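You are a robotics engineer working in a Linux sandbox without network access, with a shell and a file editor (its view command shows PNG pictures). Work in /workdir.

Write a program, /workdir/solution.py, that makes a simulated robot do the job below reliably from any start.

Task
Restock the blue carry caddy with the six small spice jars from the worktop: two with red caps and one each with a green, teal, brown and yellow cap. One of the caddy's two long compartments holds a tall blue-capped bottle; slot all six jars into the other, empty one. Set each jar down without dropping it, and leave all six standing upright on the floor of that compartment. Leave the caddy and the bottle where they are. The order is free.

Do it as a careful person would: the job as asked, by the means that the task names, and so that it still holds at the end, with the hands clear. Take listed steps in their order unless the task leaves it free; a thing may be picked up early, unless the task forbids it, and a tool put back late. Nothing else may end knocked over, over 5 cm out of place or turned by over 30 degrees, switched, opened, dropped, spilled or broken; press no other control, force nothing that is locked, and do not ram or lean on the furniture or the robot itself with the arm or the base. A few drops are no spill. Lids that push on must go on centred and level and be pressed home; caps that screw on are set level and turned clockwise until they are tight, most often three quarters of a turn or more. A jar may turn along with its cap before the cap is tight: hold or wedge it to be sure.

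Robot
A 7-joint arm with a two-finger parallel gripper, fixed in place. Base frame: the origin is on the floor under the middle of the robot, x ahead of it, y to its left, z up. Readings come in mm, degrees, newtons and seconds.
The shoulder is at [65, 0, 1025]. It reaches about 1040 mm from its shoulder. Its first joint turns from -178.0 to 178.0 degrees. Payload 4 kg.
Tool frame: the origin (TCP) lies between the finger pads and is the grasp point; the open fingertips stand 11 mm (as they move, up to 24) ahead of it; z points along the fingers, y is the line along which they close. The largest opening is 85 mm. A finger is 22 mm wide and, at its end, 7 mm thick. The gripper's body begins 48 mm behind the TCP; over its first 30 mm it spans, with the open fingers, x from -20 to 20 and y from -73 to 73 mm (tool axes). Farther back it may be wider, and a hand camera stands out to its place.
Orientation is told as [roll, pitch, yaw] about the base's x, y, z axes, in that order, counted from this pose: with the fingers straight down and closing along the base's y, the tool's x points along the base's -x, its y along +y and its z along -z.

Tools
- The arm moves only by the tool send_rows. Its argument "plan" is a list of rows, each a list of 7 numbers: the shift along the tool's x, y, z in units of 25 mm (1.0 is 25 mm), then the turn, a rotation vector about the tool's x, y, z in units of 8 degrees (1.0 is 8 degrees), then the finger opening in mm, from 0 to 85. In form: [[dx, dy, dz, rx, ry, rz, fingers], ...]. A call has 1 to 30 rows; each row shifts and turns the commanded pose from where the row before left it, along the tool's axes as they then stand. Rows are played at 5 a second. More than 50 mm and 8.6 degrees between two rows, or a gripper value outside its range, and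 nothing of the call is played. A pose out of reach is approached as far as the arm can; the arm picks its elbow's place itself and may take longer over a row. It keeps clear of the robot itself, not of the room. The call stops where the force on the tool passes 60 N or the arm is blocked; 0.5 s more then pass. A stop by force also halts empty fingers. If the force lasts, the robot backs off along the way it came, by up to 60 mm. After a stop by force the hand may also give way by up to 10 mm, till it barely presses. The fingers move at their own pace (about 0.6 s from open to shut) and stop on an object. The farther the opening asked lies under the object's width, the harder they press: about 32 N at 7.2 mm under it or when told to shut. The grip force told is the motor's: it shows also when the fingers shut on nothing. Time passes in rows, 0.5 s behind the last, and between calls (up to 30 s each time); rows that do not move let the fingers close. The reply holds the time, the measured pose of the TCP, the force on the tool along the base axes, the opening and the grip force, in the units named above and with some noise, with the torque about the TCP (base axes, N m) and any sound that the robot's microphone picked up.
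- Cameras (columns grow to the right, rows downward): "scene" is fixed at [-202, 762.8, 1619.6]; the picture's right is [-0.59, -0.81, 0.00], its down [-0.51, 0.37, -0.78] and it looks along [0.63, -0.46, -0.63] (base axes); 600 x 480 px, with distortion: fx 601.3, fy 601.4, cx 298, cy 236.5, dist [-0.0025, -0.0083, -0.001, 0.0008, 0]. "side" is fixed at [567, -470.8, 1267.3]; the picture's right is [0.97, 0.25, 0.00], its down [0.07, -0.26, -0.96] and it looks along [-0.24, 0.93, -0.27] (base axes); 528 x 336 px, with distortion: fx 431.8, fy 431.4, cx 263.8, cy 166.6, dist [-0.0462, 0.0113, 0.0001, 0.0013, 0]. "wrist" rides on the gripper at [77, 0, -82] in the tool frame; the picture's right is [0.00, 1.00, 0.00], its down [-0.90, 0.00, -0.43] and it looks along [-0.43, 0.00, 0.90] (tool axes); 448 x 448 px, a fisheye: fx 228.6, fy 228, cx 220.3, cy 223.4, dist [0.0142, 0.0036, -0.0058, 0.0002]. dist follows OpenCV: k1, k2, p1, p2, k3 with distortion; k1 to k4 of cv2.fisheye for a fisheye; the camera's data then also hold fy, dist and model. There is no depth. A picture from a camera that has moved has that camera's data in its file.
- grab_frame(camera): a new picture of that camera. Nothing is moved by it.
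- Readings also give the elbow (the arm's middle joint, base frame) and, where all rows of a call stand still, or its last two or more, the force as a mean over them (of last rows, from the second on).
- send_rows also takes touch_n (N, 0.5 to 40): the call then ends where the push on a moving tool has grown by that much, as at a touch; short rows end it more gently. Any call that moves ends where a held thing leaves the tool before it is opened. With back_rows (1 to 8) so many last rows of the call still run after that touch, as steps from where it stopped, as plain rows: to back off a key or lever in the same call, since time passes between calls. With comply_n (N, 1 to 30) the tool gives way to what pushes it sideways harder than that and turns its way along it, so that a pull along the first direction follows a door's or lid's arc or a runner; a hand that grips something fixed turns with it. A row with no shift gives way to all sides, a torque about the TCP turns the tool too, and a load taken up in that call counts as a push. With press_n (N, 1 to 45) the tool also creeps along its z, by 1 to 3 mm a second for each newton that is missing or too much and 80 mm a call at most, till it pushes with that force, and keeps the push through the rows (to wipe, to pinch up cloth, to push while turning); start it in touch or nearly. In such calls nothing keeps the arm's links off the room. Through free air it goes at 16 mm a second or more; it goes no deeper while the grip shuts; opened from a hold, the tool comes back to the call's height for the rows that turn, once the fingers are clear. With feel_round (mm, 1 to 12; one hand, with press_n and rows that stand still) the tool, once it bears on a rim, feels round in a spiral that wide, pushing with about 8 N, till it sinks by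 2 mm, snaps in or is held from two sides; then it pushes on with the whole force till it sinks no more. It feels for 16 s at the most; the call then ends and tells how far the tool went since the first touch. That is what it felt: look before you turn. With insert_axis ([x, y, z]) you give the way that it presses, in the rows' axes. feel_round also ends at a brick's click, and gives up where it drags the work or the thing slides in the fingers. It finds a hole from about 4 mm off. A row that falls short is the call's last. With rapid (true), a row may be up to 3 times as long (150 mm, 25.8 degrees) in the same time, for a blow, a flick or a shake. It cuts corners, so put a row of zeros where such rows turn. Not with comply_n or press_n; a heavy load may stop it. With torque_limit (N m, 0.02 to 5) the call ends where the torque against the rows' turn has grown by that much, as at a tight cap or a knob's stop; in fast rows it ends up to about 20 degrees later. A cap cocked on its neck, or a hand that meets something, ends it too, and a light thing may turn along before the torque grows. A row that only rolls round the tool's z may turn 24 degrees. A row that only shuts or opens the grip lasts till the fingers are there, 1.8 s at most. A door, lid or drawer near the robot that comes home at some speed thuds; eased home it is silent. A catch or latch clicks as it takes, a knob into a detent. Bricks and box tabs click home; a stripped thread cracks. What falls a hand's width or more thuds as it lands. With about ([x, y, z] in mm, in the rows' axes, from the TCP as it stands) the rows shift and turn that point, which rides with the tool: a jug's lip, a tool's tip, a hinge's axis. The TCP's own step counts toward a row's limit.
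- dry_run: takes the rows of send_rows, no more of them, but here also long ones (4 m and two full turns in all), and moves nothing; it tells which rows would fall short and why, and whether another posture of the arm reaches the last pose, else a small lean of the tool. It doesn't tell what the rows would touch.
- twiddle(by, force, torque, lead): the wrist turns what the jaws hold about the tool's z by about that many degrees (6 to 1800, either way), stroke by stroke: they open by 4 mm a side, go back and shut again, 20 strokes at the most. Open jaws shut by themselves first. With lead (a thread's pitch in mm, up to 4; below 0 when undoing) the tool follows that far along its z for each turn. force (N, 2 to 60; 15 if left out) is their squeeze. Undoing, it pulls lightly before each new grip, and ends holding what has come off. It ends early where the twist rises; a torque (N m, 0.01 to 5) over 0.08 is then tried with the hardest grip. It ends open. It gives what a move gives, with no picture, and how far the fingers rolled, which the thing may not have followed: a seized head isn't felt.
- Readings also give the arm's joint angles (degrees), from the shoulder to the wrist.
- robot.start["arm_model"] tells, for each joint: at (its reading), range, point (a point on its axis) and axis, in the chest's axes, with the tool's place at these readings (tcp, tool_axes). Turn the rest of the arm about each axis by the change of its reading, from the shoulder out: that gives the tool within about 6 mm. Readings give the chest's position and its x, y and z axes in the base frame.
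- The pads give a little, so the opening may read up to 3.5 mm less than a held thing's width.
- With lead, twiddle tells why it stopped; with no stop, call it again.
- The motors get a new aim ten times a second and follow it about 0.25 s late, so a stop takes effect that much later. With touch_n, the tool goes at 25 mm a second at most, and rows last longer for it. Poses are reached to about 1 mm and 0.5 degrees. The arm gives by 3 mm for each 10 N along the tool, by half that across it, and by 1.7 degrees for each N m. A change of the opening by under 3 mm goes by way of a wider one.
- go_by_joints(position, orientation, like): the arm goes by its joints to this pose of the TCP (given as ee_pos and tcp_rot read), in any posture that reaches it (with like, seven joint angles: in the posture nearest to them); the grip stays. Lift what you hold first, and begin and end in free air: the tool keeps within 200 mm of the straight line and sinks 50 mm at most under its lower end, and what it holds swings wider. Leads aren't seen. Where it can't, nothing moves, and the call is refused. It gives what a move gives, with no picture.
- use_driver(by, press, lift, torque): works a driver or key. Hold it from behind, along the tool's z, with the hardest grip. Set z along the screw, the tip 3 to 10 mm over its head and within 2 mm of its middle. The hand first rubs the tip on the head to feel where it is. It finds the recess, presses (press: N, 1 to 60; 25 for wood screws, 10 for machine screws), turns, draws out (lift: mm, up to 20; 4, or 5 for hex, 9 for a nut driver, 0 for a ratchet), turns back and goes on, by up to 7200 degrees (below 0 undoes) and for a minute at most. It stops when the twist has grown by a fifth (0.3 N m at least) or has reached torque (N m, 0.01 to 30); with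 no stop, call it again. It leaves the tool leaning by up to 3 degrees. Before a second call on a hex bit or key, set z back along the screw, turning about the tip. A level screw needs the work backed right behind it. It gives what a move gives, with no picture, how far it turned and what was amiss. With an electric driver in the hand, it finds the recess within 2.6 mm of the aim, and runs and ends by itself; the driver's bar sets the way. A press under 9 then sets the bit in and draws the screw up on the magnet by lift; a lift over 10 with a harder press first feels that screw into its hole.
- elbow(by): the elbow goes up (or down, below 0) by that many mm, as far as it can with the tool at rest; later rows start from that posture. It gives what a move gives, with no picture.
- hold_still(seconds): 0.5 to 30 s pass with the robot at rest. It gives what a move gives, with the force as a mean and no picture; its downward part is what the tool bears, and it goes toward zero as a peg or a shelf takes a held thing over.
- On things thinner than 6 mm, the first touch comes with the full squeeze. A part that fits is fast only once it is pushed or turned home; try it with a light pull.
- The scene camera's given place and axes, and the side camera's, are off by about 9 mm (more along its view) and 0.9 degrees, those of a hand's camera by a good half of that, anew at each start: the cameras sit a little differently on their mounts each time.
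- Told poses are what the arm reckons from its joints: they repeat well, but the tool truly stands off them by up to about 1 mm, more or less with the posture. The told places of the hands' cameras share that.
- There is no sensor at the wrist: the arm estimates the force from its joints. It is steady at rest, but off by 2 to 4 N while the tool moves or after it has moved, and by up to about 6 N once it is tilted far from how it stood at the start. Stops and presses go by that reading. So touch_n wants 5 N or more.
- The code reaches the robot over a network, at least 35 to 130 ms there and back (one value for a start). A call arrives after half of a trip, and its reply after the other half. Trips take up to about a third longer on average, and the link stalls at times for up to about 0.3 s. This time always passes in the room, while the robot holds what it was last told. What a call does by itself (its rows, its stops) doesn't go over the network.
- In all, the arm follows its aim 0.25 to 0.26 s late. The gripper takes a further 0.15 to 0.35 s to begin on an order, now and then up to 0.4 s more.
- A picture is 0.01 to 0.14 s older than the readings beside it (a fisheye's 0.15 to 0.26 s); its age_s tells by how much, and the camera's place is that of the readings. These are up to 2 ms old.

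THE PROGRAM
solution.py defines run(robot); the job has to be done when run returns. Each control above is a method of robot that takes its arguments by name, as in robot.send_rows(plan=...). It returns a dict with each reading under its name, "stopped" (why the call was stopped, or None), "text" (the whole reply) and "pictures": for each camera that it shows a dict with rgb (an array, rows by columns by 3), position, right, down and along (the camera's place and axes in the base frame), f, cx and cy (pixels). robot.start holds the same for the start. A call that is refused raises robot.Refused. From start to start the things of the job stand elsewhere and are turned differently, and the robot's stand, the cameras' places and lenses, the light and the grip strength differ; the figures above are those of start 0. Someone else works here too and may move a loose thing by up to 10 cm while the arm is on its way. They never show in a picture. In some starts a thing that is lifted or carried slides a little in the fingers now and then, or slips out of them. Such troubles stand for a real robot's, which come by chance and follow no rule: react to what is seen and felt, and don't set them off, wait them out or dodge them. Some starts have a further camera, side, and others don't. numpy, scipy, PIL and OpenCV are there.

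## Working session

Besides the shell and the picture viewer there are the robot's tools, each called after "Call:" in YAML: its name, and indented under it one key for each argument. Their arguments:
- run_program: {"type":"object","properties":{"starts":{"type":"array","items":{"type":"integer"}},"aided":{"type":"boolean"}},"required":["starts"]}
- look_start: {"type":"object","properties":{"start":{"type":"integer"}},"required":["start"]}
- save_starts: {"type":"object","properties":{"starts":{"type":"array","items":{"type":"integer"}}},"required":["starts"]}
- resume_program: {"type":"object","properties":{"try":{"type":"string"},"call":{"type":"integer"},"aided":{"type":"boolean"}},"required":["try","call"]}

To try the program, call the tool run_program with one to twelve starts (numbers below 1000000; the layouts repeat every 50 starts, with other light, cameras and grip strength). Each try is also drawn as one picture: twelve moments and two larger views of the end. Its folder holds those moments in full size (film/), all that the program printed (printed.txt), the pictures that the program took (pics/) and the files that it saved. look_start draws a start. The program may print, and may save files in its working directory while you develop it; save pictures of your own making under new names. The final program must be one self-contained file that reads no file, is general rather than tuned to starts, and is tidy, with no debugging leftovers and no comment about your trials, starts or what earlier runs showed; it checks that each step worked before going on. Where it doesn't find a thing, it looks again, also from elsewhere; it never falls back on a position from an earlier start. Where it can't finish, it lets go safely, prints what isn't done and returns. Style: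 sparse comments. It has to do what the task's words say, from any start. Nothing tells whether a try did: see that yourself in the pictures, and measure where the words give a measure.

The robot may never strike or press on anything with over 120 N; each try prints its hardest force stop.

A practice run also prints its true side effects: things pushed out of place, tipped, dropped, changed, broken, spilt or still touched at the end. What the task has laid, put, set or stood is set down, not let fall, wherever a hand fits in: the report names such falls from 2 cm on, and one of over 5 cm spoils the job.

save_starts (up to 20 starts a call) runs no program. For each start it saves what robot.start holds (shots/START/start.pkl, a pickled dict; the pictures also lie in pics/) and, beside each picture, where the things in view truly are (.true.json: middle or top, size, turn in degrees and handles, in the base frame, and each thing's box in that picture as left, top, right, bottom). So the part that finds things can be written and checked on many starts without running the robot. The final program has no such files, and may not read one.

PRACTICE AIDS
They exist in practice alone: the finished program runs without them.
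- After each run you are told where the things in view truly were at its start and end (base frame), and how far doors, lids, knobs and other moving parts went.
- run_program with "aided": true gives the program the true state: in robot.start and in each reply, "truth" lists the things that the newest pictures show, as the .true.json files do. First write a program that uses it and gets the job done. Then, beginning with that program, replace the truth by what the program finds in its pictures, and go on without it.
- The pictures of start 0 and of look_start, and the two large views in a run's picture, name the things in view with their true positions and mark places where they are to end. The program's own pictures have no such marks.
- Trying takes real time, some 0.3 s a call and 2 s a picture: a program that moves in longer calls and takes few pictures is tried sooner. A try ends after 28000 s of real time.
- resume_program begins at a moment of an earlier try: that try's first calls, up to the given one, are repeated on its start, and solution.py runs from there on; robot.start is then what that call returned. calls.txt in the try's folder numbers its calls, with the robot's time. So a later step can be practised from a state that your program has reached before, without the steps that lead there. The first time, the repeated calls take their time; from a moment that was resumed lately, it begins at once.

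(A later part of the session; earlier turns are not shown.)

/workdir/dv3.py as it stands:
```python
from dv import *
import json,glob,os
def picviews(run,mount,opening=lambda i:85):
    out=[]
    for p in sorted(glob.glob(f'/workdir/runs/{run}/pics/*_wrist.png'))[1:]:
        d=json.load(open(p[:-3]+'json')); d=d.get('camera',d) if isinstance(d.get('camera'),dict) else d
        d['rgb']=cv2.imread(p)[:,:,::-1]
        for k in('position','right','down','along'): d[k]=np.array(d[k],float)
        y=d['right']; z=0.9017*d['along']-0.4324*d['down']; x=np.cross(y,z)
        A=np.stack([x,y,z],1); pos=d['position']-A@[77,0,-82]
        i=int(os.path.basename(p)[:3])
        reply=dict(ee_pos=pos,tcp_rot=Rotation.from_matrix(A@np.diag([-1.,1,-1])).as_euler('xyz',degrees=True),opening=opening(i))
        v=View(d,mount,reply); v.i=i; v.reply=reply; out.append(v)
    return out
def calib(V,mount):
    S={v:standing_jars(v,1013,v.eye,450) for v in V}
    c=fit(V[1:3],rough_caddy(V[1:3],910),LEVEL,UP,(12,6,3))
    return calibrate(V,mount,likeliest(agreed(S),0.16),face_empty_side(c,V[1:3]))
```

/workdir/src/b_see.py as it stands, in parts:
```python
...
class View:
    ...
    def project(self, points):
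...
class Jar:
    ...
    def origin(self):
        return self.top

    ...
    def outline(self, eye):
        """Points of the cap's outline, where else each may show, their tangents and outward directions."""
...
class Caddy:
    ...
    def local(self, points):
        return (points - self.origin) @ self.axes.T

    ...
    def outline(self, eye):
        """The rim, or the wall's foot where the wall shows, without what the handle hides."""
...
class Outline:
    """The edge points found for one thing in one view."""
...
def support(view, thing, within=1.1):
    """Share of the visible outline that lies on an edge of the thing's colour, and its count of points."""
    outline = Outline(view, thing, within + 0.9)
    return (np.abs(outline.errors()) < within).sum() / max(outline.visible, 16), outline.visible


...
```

```bash
cd /workdir && python -c "
import cv2,numpy as np
ims=[cv2.imread(f'runs/030_start49/pics/{i}_wrist.png') for i in ('111','113','120','126','128','140')]
cv2.imwrite('/tmp/m49.png',np.vstack([np.hstack(ims[:3]),np.hstack(ims[3:])]))
"; cat src/c_*.py src/d_*.py
```

```text
# ---------------------------------------------------------------- planning

CARRY = 145.0  # height of a carried jar's foot over the worktop
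LEANS = range(0, 50, 5)
RIGHTING_LEANS = (-60, -45, -35, 50, 60, 75)  # below zero the camera is lowermost
TURNING_LEANS = (-105, -90, -75, 90, 105, 120, 135)  # grips that can only lay a fallen jar elsewhere
AMPLE = 10.0  # more clearance than this earns nothing


def wrist_of(position, axes):
    return position - WRIST_TO_TCP * axes[:, 2] - BASE


def posture(position, axes):
    """Shoulder, elbow and wrist bend with the elbow up, and the hand's turn away from the arm's plane."""
    wrist = wrist_of(position, axes)
    span = np.clip(np.linalg.norm(wrist), 120, UPPER_ARM + FOREARM)
    shoulder = (np.arctan2(np.hypot(*wrist[:2]), wrist[2])
                - np.arccos(min(1, (UPPER_ARM**2 + span**2 - FOREARM**2) / (2 * UPPER_ARM * span))))
    elbow = np.arccos(min(1, (span**2 - UPPER_ARM**2 - FOREARM**2) / (2 * UPPER_ARM * FOREARM)))
    forearm = heading(azimuth_of(wrist)) * np.sin(shoulder + elbow) + UP * np.cos(shoulder + elbow)
    twist = wrap(azimuth_of(axes[:, 1]) + 90 - azimuth_of(wrist))
    return *np.degrees([shoulder, elbow, np.arccos(forearm @ axes[:, 2])]), twist


def strain(position, axes):
    """Zero for a comfortable pose, infinite out of reach. Near upright the upper arm's joints swing wildly."""
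    shoulder, elbow, bend, twist = posture(position, axes)
    if not (20 < elbow < 138 and 15 < bend < 112 and abs(twist) < 135):
        return np.inf
    return max(0, 12 - shoulder) + 0.1 * max(0, 30 - elbow) + 0.02 * max(0, abs(twist) - 80)


def under_top(lean):
    """How far under a standing jar's top the gripped point lies."""
    return CAP_GRIP - (TIP_DEPTH - GRIP_DEPTH) / np.cos(np.radians(lean))


def grip_pose(top, azimuth, lean):
    axes = hand_axes(azimuth, lean)
    return top - under_top(lean) * UP - GRIP_DEPTH * axes[:, 2], axes


def lying_grip_pose(jar, lean):
    """The grip on a fallen jar that holds it upright once the hand leans by `lean`."""
    side = np.sign(lean)
    axes = hand_axes(azimuth_of(side * jar.axis), lean - 90 * side)
    return jar.top - BODY_GRIP * jar.axis - GRIP_DEPTH * axes[:, 2], axes


def beyond(sideways, above):
    """Signed distance to a solid, from the signed distances to its side and its top."""
    return np.hypot(np.maximum(sideways, 0), np.maximum(above, 0)) + np.minimum(np.maximum(sideways, above), 0)


def outside(points, size):
    return beyond(np.abs(points[..., 0]) - size[0] + size[2], np.abs(points[..., 1]) - size[1] + size[2]) - size[2]


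def caddy_gap(caddy, points):
    p = caddy.local(points)
    u, v, z = np.abs(p[:, 0]), p[:, 1], p[:, 2]
    inner = outside(p, FLOOR) - 14 * np.clip(z / RIM_H, 0, 1)
    wall = beyond(np.maximum(-inner, outside(p, RIM)), z - RIM_H - 1)
    divider = beyond(np.maximum(np.abs(v) - DIVIDER, u - RIM[0]), over_handle(p))
    bottle = beyond(np.maximum(np.abs(v + 60) - 40, u - 150), z - BOTTLE_H)
    return min(wall.min(), divider.min(), bottle.min())


def jar_gap(jar, points):
    offsets = points - jar.top
    along = offsets @ jar.axis
    radial = np.linalg.norm(offsets - np.outer(along, jar.axis), axis=1)
    cap = beyond(radial - CAP_R, np.maximum(along, -along - JAR_H))
    return min(cap.min(), beyond(radial - JAR_R, np.maximum(along + 23, -along - JAR_H)).min())


@lru_cache(maxsize=None)
def hand_points(opening):
    return np.vstack(hand_parts(opening))


def gap_around(points, caddy, jars):
    low = points[points[:, 2] < caddy.origin[2] + JAR_H + 40]
    gaps = [jar_gap(jar, low) for jar in jars if len(low) and apart(jar.top, low.mean(0)) < 260]
    return min([caddy_gap(caddy, points)] + gaps)


def clearance(position, axes, opening, caddy, jars):
    return gap_around(position + hand_points(opening) @ axes.T, caddy, jars)


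def grip_worth(position, axes, opening, caddy, jars, snags):
    """How well a grip and the lift straight up from it suit the hand and the arm; -inf if not at all."""
    if any(apart(position, p) < 30 and angle_between(axes, a) < 40 for p, a in snags):
        return -np.inf
    cost = max(strain(position, axes), strain(position + CARRY * UP, axes))
    gap = clearance(position, axes, opening, caddy, jars) if cost < 25 else 0
    return min(gap, AMPLE) + 0.02 * min(gap, 30) - 0.4 * cost if gap > 2 else -np.inf


def best_grips(top, opening, caddy, jars, leans=LEANS, snags=()):
    """For each lean that works, the worth and azimuth of the best way to hold a standing jar."""
    outward = azimuth_of(top - BASE)
    grips = {lean: max((grip_worth(*grip_pose(top, outward + off, lean), opening, caddy, jars, snags)
                        - 0.002 * abs(off), outward + off) for off in np.arange(-120, 121, 7.5)) for lean in leans}
    return {lean: grip for lean, grip in grips.items() if np.isfinite(grip[0])}


def footprint(jar):
    """Centres of jar-wide discs that cover what a jar stands or lies on."""
    return [jar.top] if jar.standing else [jar.top - depth * jar.axis for depth in (10, 38, 66, 94)]


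def from_under_rim(caddy, jar):
    """The shift that a jar beside the caddy needs before it can be lifted past the rim."""
    point = min(caddy.local(np.array(footprint(jar))), key=lambda p: outside(p, RIM))
    gap = outside(point, RIM)
    if not 0 < gap < JAR_R + 6:
        return np.zeros(3)
    core = np.subtract(RIM[:2], RIM[2])
    return (JAR_R + 8 - gap) * unit(point[:2] - np.clip(point[:2], -core, core)) @ caddy.axes[:2]


def lying_places(tops, caddy, jars):
    """The ways in which a jar could lie clear of things where jars have stood."""
    places = [Jar("", top - (JAR_H - JAR_R) * UP + JAR_H / 2 * heading(yaw), heading(yaw))
              for top in tops for yaw in range(0, 360, 30)]
    return [place for place in places if gap_around(np.array(footprint(place)), caddy, jars) > JAR_R + 15]


def room_at(spot, others):
    """Gap between a jar at `spot` (u, v) and the compartment's walls or the jars at `others`."""
    gaps = [-outside(np.array(spot), FLOOR), spot[1] - DIVIDER] + [apart(spot, o) - JAR_R for o in others]
    return min(gaps) - JAR_R


def open_slots(taken):
    slots = list(SLOTS)
    for spot in taken:
        if slots:
            slots.remove(min(slots, key=lambda slot: apart(slot, spot)))
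    return slots


def spots_to_try(placed, blocked):
    """Places for the next jar: the planned slots, then small shifts of them, then any gap."""
    slots, taken = open_slots(placed), placed + blocked
    for i, (u, v) in enumerate(slots):
        if room_at((u, v), taken) > 6:
            yield u, v
        shifted = [(u + du, v + dv) for du in range(-15, 16, 3) for dv in range(-15, 16, 3)]
        best = max(shifted, key=lambda s: min(room_at(s, taken + slots[i + 1:]), AMPLE) - 0.05 * apart(s, (u, v)))
        if room_at(best, taken) > 4:
            yield best
    grid = [(u, v) for u in range(-130, 131, 10) for v in range(35, 86, 10)]
    yield from sorted((s for s in grid if room_at(s, taken) > 3), key=lambda s: -room_at(s, taken))[:25]


def swing(start, end, count=20):
    """Poses with the wrist going round the robot; the hand tilts evenly, or late or early to spare the wrist."""
    (p0, a0), (p1, a1) = start, end
    w0, w1 = wrist_of(p0, a0), wrist_of(p1, a1)
    round_by = wrap(azimuth_of(w1) - azimuth_of(w0))
    yaw = round_by + posture(p1, a1)[3] - posture(p0, a0)[3]
    rest = Rotation.from_matrix(a0.T @ turn(-yaw * UP) @ a1).as_rotvec(degrees=True)

    def pose(t, tilted):
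        axes = turn(t * yaw * UP) @ a0 @ turn(tilted * rest)
        radius = (1 - tilted) * np.hypot(*w0[:2]) + tilted * np.hypot(*w1[:2])
        position = BASE + radius * heading(azimuth_of(w0) + t * round_by) + WRIST_TO_TCP * axes[:, 2]
        position[2] = (1 - t) * p0[2] + t * p1[2]
        return position, axes

    shares = np.linspace(0, 1, count + 1)[1:]
    paths = [list(map(pose, shares, tilts)) for tilts in (shares, shares**4, 1 - (1 - shares)**4)]
    return min(paths, key=lambda path: max(115, *(posture(*step)[2] for step in path)))


# ---------------------------------------------------------------- moving

class Trouble(Exception):
    """A step did not work out."""


class FellShort(Trouble):
    """The arm could not follow a path."""


class Arm:
    def __init__(self, robot):
        self.robot, self.reply = robot, robot.start
        self.opening = 85.0
        self.mount = np.zeros(6)

    @property
    def pose(self):
        return tool_pose(self.reply)

    @property
    def holding(self):
        return self.opening == 0 and 2 * CAP_R - 4 < self.reply["opening"] < 2 * JAR_R + 3

    def call(self, control, **arguments):
        try:
            return getattr(self.robot, control)(**arguments)
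        except self.robot.Refused as refusal:
            raise Trouble(f"{control} was refused: {refusal}") from None

    def rows(self, poses, step, ease):
        poses = [self.pose] + list(poses)
        points = np.array([p for p, _ in poses])
        turns = [Rotation.from_matrix(a.T @ b).as_rotvec(degrees=True) for (_, a), (_, b) in zip(poses, poses[1:])]
        lengths = np.maximum(np.linalg.norm(np.diff(points, axis=0), axis=1) / step,
                             np.linalg.norm(turns, axis=1) / 7.5) + 1e-6
        marks = np.r_[0, np.cumsum(lengths)]
        count = int(marks[-1]) + (4 if ease else 1)
        speed = np.minimum(np.minimum(np.arange(count) + 1, count - np.arange(count)), 3 if ease else 1)
        position, axes = poses[0]
        rows = []
        for mark in np.cumsum(speed) / speed.sum() * marks[-1]:
            i = min(np.searchsorted(marks, mark) - 1, len(turns) - 1)
            t = (mark - marks[i]) / lengths[i]
            next_position, next_axes = points[i] + t * (points[i + 1] - points[i]), poses[i][1] @ turn(t * turns[i])
            rotation = Rotation.from_matrix(axes.T @ next_axes).as_rotvec(degrees=True)
            rows.append([*((next_position - position) @ axes / 25).tolist(), *(rotation / 8).tolist(), self.opening])
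            position, axes = next_position, next_axes
        return rows

    def play(self, rows, **options):
        for i in range(0, len(rows), 30):
            self.reply = self.call("send_rows", plan=rows[i:i + 30], **options)
            if self.reply["stopped"] or "out of reach" in self.reply["text"]:
                return False
        return True

    def still(self, count):
        return [[0.0] * 6 + [self.opening]] * count

    def near(self, pose, distance=5.0, angle=2.0):
        position, axes = self.pose
        return np.linalg.norm(position - pose[0]) < distance and angle_between(axes, pose[1]) < angle

    def follow(self, poses, step=36.0):
        """Go through the poses and come to rest."""
        self.play(self.rows(poses, step, True) + self.still(2))
        if self.reply["stopped"]:
            raise Trouble(self.reply["stopped"])
        if not self.near(poses[-1]):
            raise FellShort("the arm fell short")

    def feel(self, pose, step, force):
        """Go straight to the pose; False if something is touched on the way."""
        return self.play(self.rows([pose], step, False), touch_n=force)

    def rise(self, height):
        position, axes = self.pose
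        if position[2] < height:
            self.play(self.rows([(np.r_[position[:2], height], axes)], 25.0, True))

    def fingers(self, opening):
        self.opening = float(opening)
        self.play(self.still(1))

    def by_joints(self, pose):
        """Reach a pose high in free air with the elbow up and the joints unwound."""
        shoulder, elbow, bend, twist = posture(*pose)
        like = [azimuth_of(wrist_of(*pose)), shoulder, 0, elbow, 0, bend, twist]
        rpy = Rotation.from_matrix(pose[1] @ np.diag([-1.0, 1.0, -1.0])).as_euler("xyz", degrees=True)
        self.reply = self.call("go_by_joints", position=pose[0].tolist(), orientation=rpy.tolist(),
                               like=[float(a) for a in like])
        self.play(self.still(1))

    def look(self):
        picture = self.call("grab_frame", camera="wrist")["pictures"]["wrist"]
        return View(picture, self.mount, self.reply)
```

View /tmp/m49.png

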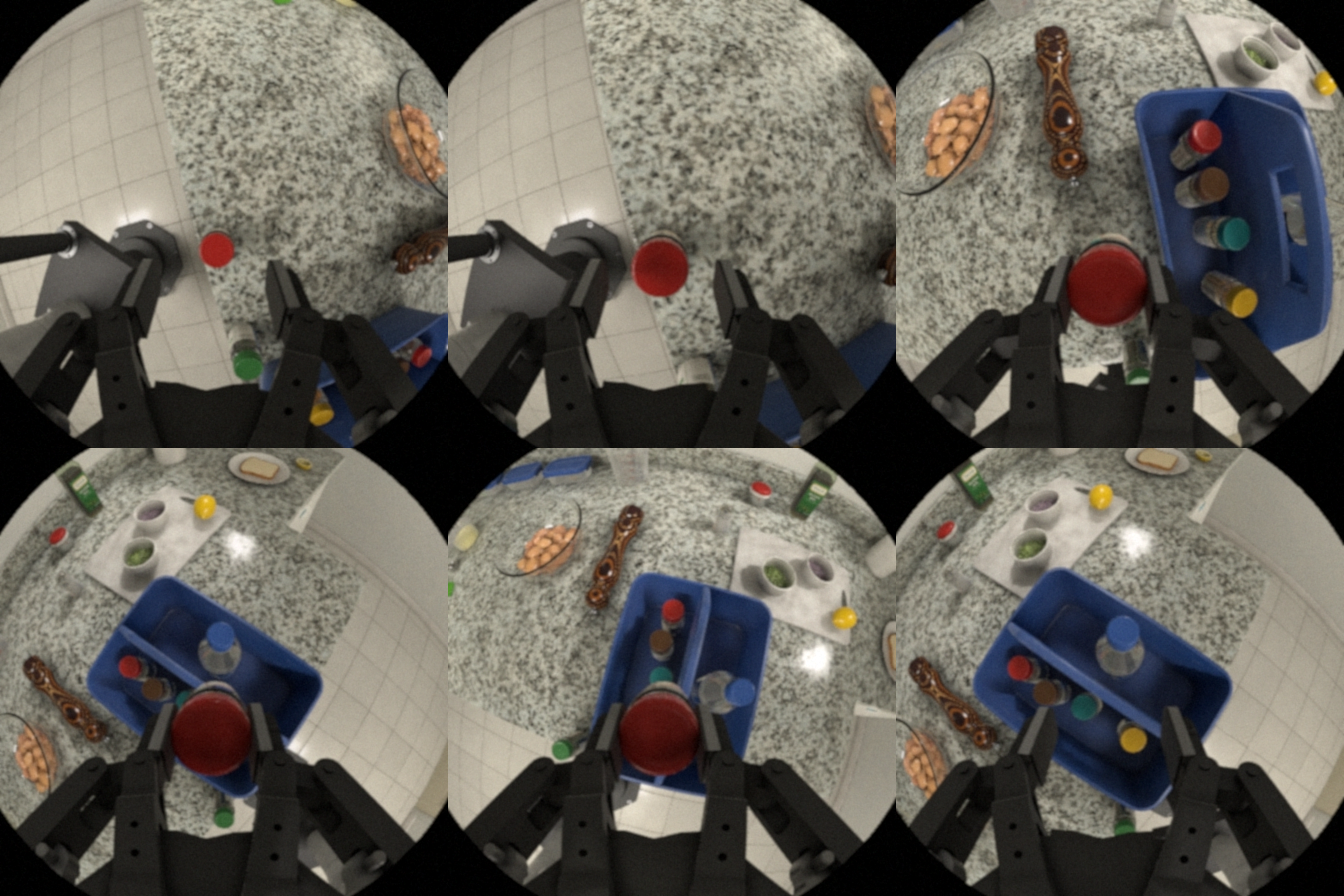

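```bash
cd /workdir && cat dv.py | head -30; cat > /tmp/a49.py <<'E'
import sys; sys.path.insert(0,'/workdir')
from dv3 import *
mount=np.zeros(6)
held={36,38,45,48,50}
V=picviews('030_start49',mount,lambda i:85)
print([v.i for v in V])
first=V[:8]
c=calib(first,mount); print(mount.round(2), c.origin.round(1), c.axes.round(3))
V=picviews('030_start49',mount,lambda i:38)
for v in V:
    if v.i in (36,38,58,60,79,81,100,102,120,126,128,165,167,184,186):
        print(v.i, np.round(support(v,c,2),2), c.local(v.eye).round(0))
v=[v for v in V if v.i==120][0]
im=cv2.resize(v.picture['rgb'][:,:,::-1].copy(),None,fx=2,fy=2)
o=Outline(v,c,2.9)
for p in v.project(c.outline(v.eye)[0]): cv2.circle(im,tuple(int(x) for x in (p*2+.5)),2,(0,255,255),-1)
for p in o.pixels: cv2.circle(im,tuple(int(x) for x in (p*2+.5)),1,(0,0,255),-1)
cv2.imwrite('/tmp/o49.png',im)
E
python /tmp/a49.py
```

```text
from core import *
import pickle
def loadlog(run): return pickle.load(open(f'/workdir/runs/{run}/log.pkl','rb'))
def views(log,mount=None):
    out=[];last=log[0][2]
    for i,(n,kw,o) in enumerate(log):
        if n=='grab_frame':
            if kw['camera']=='wrist':
                v=View(o['pictures']['wrist'],mount,last);v.reply=last;v.i=i;v.truth=o.get('truth');out.append(v)
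        else: last=o
    return out
def sheet(ims,cols,name='v/a.png'):
    ims=list(ims)
    while len(ims)%cols: ims.append(np.zeros_like(ims[0]))
    cv2.imwrite(name,np.vstack([np.hstack(ims[i:i+cols]) for i in range(0,len(ims),cols)]))
def img(v,s=1.,crop=None,label=True):
    im=v.picture['rgb'][:,:,::-1]
    if crop: im=im[crop[1]:crop[3],crop[0]:crop[2]]
    im=cv2.resize(im,None,fx=s,fy=s,interpolation=cv2.INTER_CUBIC if s>1 else cv2.INTER_AREA).copy()
    if label: cv2.putText(im,str(v.i),(3,16),0,.6,(0,0,255),2)
    return im
def truemount(log):
    V=views(log,np.zeros(6))[:6];m=V[0].mount
    T={}
    for v in V:
        for x in v.truth or []:
            if 'centre' in x: T[(x['name'],*x['centre'])]=x
    S={v:standing_jars(v,1013,v.eye,450) for v in V}
    js=likeliest(list(agreed(S)),0.17);c=fit(V[1:3],rough_caddy(V[1:3],910),LEVEL,UP,(12,6,3))
    c=calibrate(V,m,js,face_empty_side(c,V[1:3]))
[5, 7, 10, 12, 15, 18, 20, 23, 26, 28, 36, 38, 45, 48, 50, 58, 60, 67, 69, 72, 79, 81, 88, 91, 93, 100, 102, 108, 111, 113, 120, 126, 128, 140, 142, 145, 147, 149, 152, 154, 156, 158, 165, 167, 173, 175, 177, 184, 186, 192, 196, 199, 201]
[4.86 1.17 2.52 0.15 0.08 0.19] [650.2 269.6 909.3] [[ 0.709  0.705  0.   ]
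 [-0.705  0.709  0.   ]
 [ 0.     0.     1.   ]]
36 [ 0.89 28.  ] [127. 180. 355.]
38 [ 0.83 59.  ] [118.  44. 355.]
58 [ 0.89 38.  ] [ 92. 164. 351.]
60 [ 0.94 84.  ] [ 71.  36. 350.]
79 [ 0.93 27.  ] [ 37. 163. 353.]
81 [ 0.94 81.  ] [ -3.  28. 354.]
100 [ 1. 30.] [ 27. 165. 352.]
102 [ 0.93 85.  ] [-92.  29. 353.]
120 [ 0.41 29.  ] [ 40. 171. 348.]
126 [ 1. 92.] [-37.  -5. 481.]
128 [ 1. 83.] [-22.  18. 482.]
165 [ 1. 65.] [ 57. 155. 348.]
167 [ 0.85 88.  ] [-59.  48. 349.]
184 [ 1. 40.] [-103.  128.  323.]
186 [ 0.93 61.  ] [-128.  151.  324.]
```

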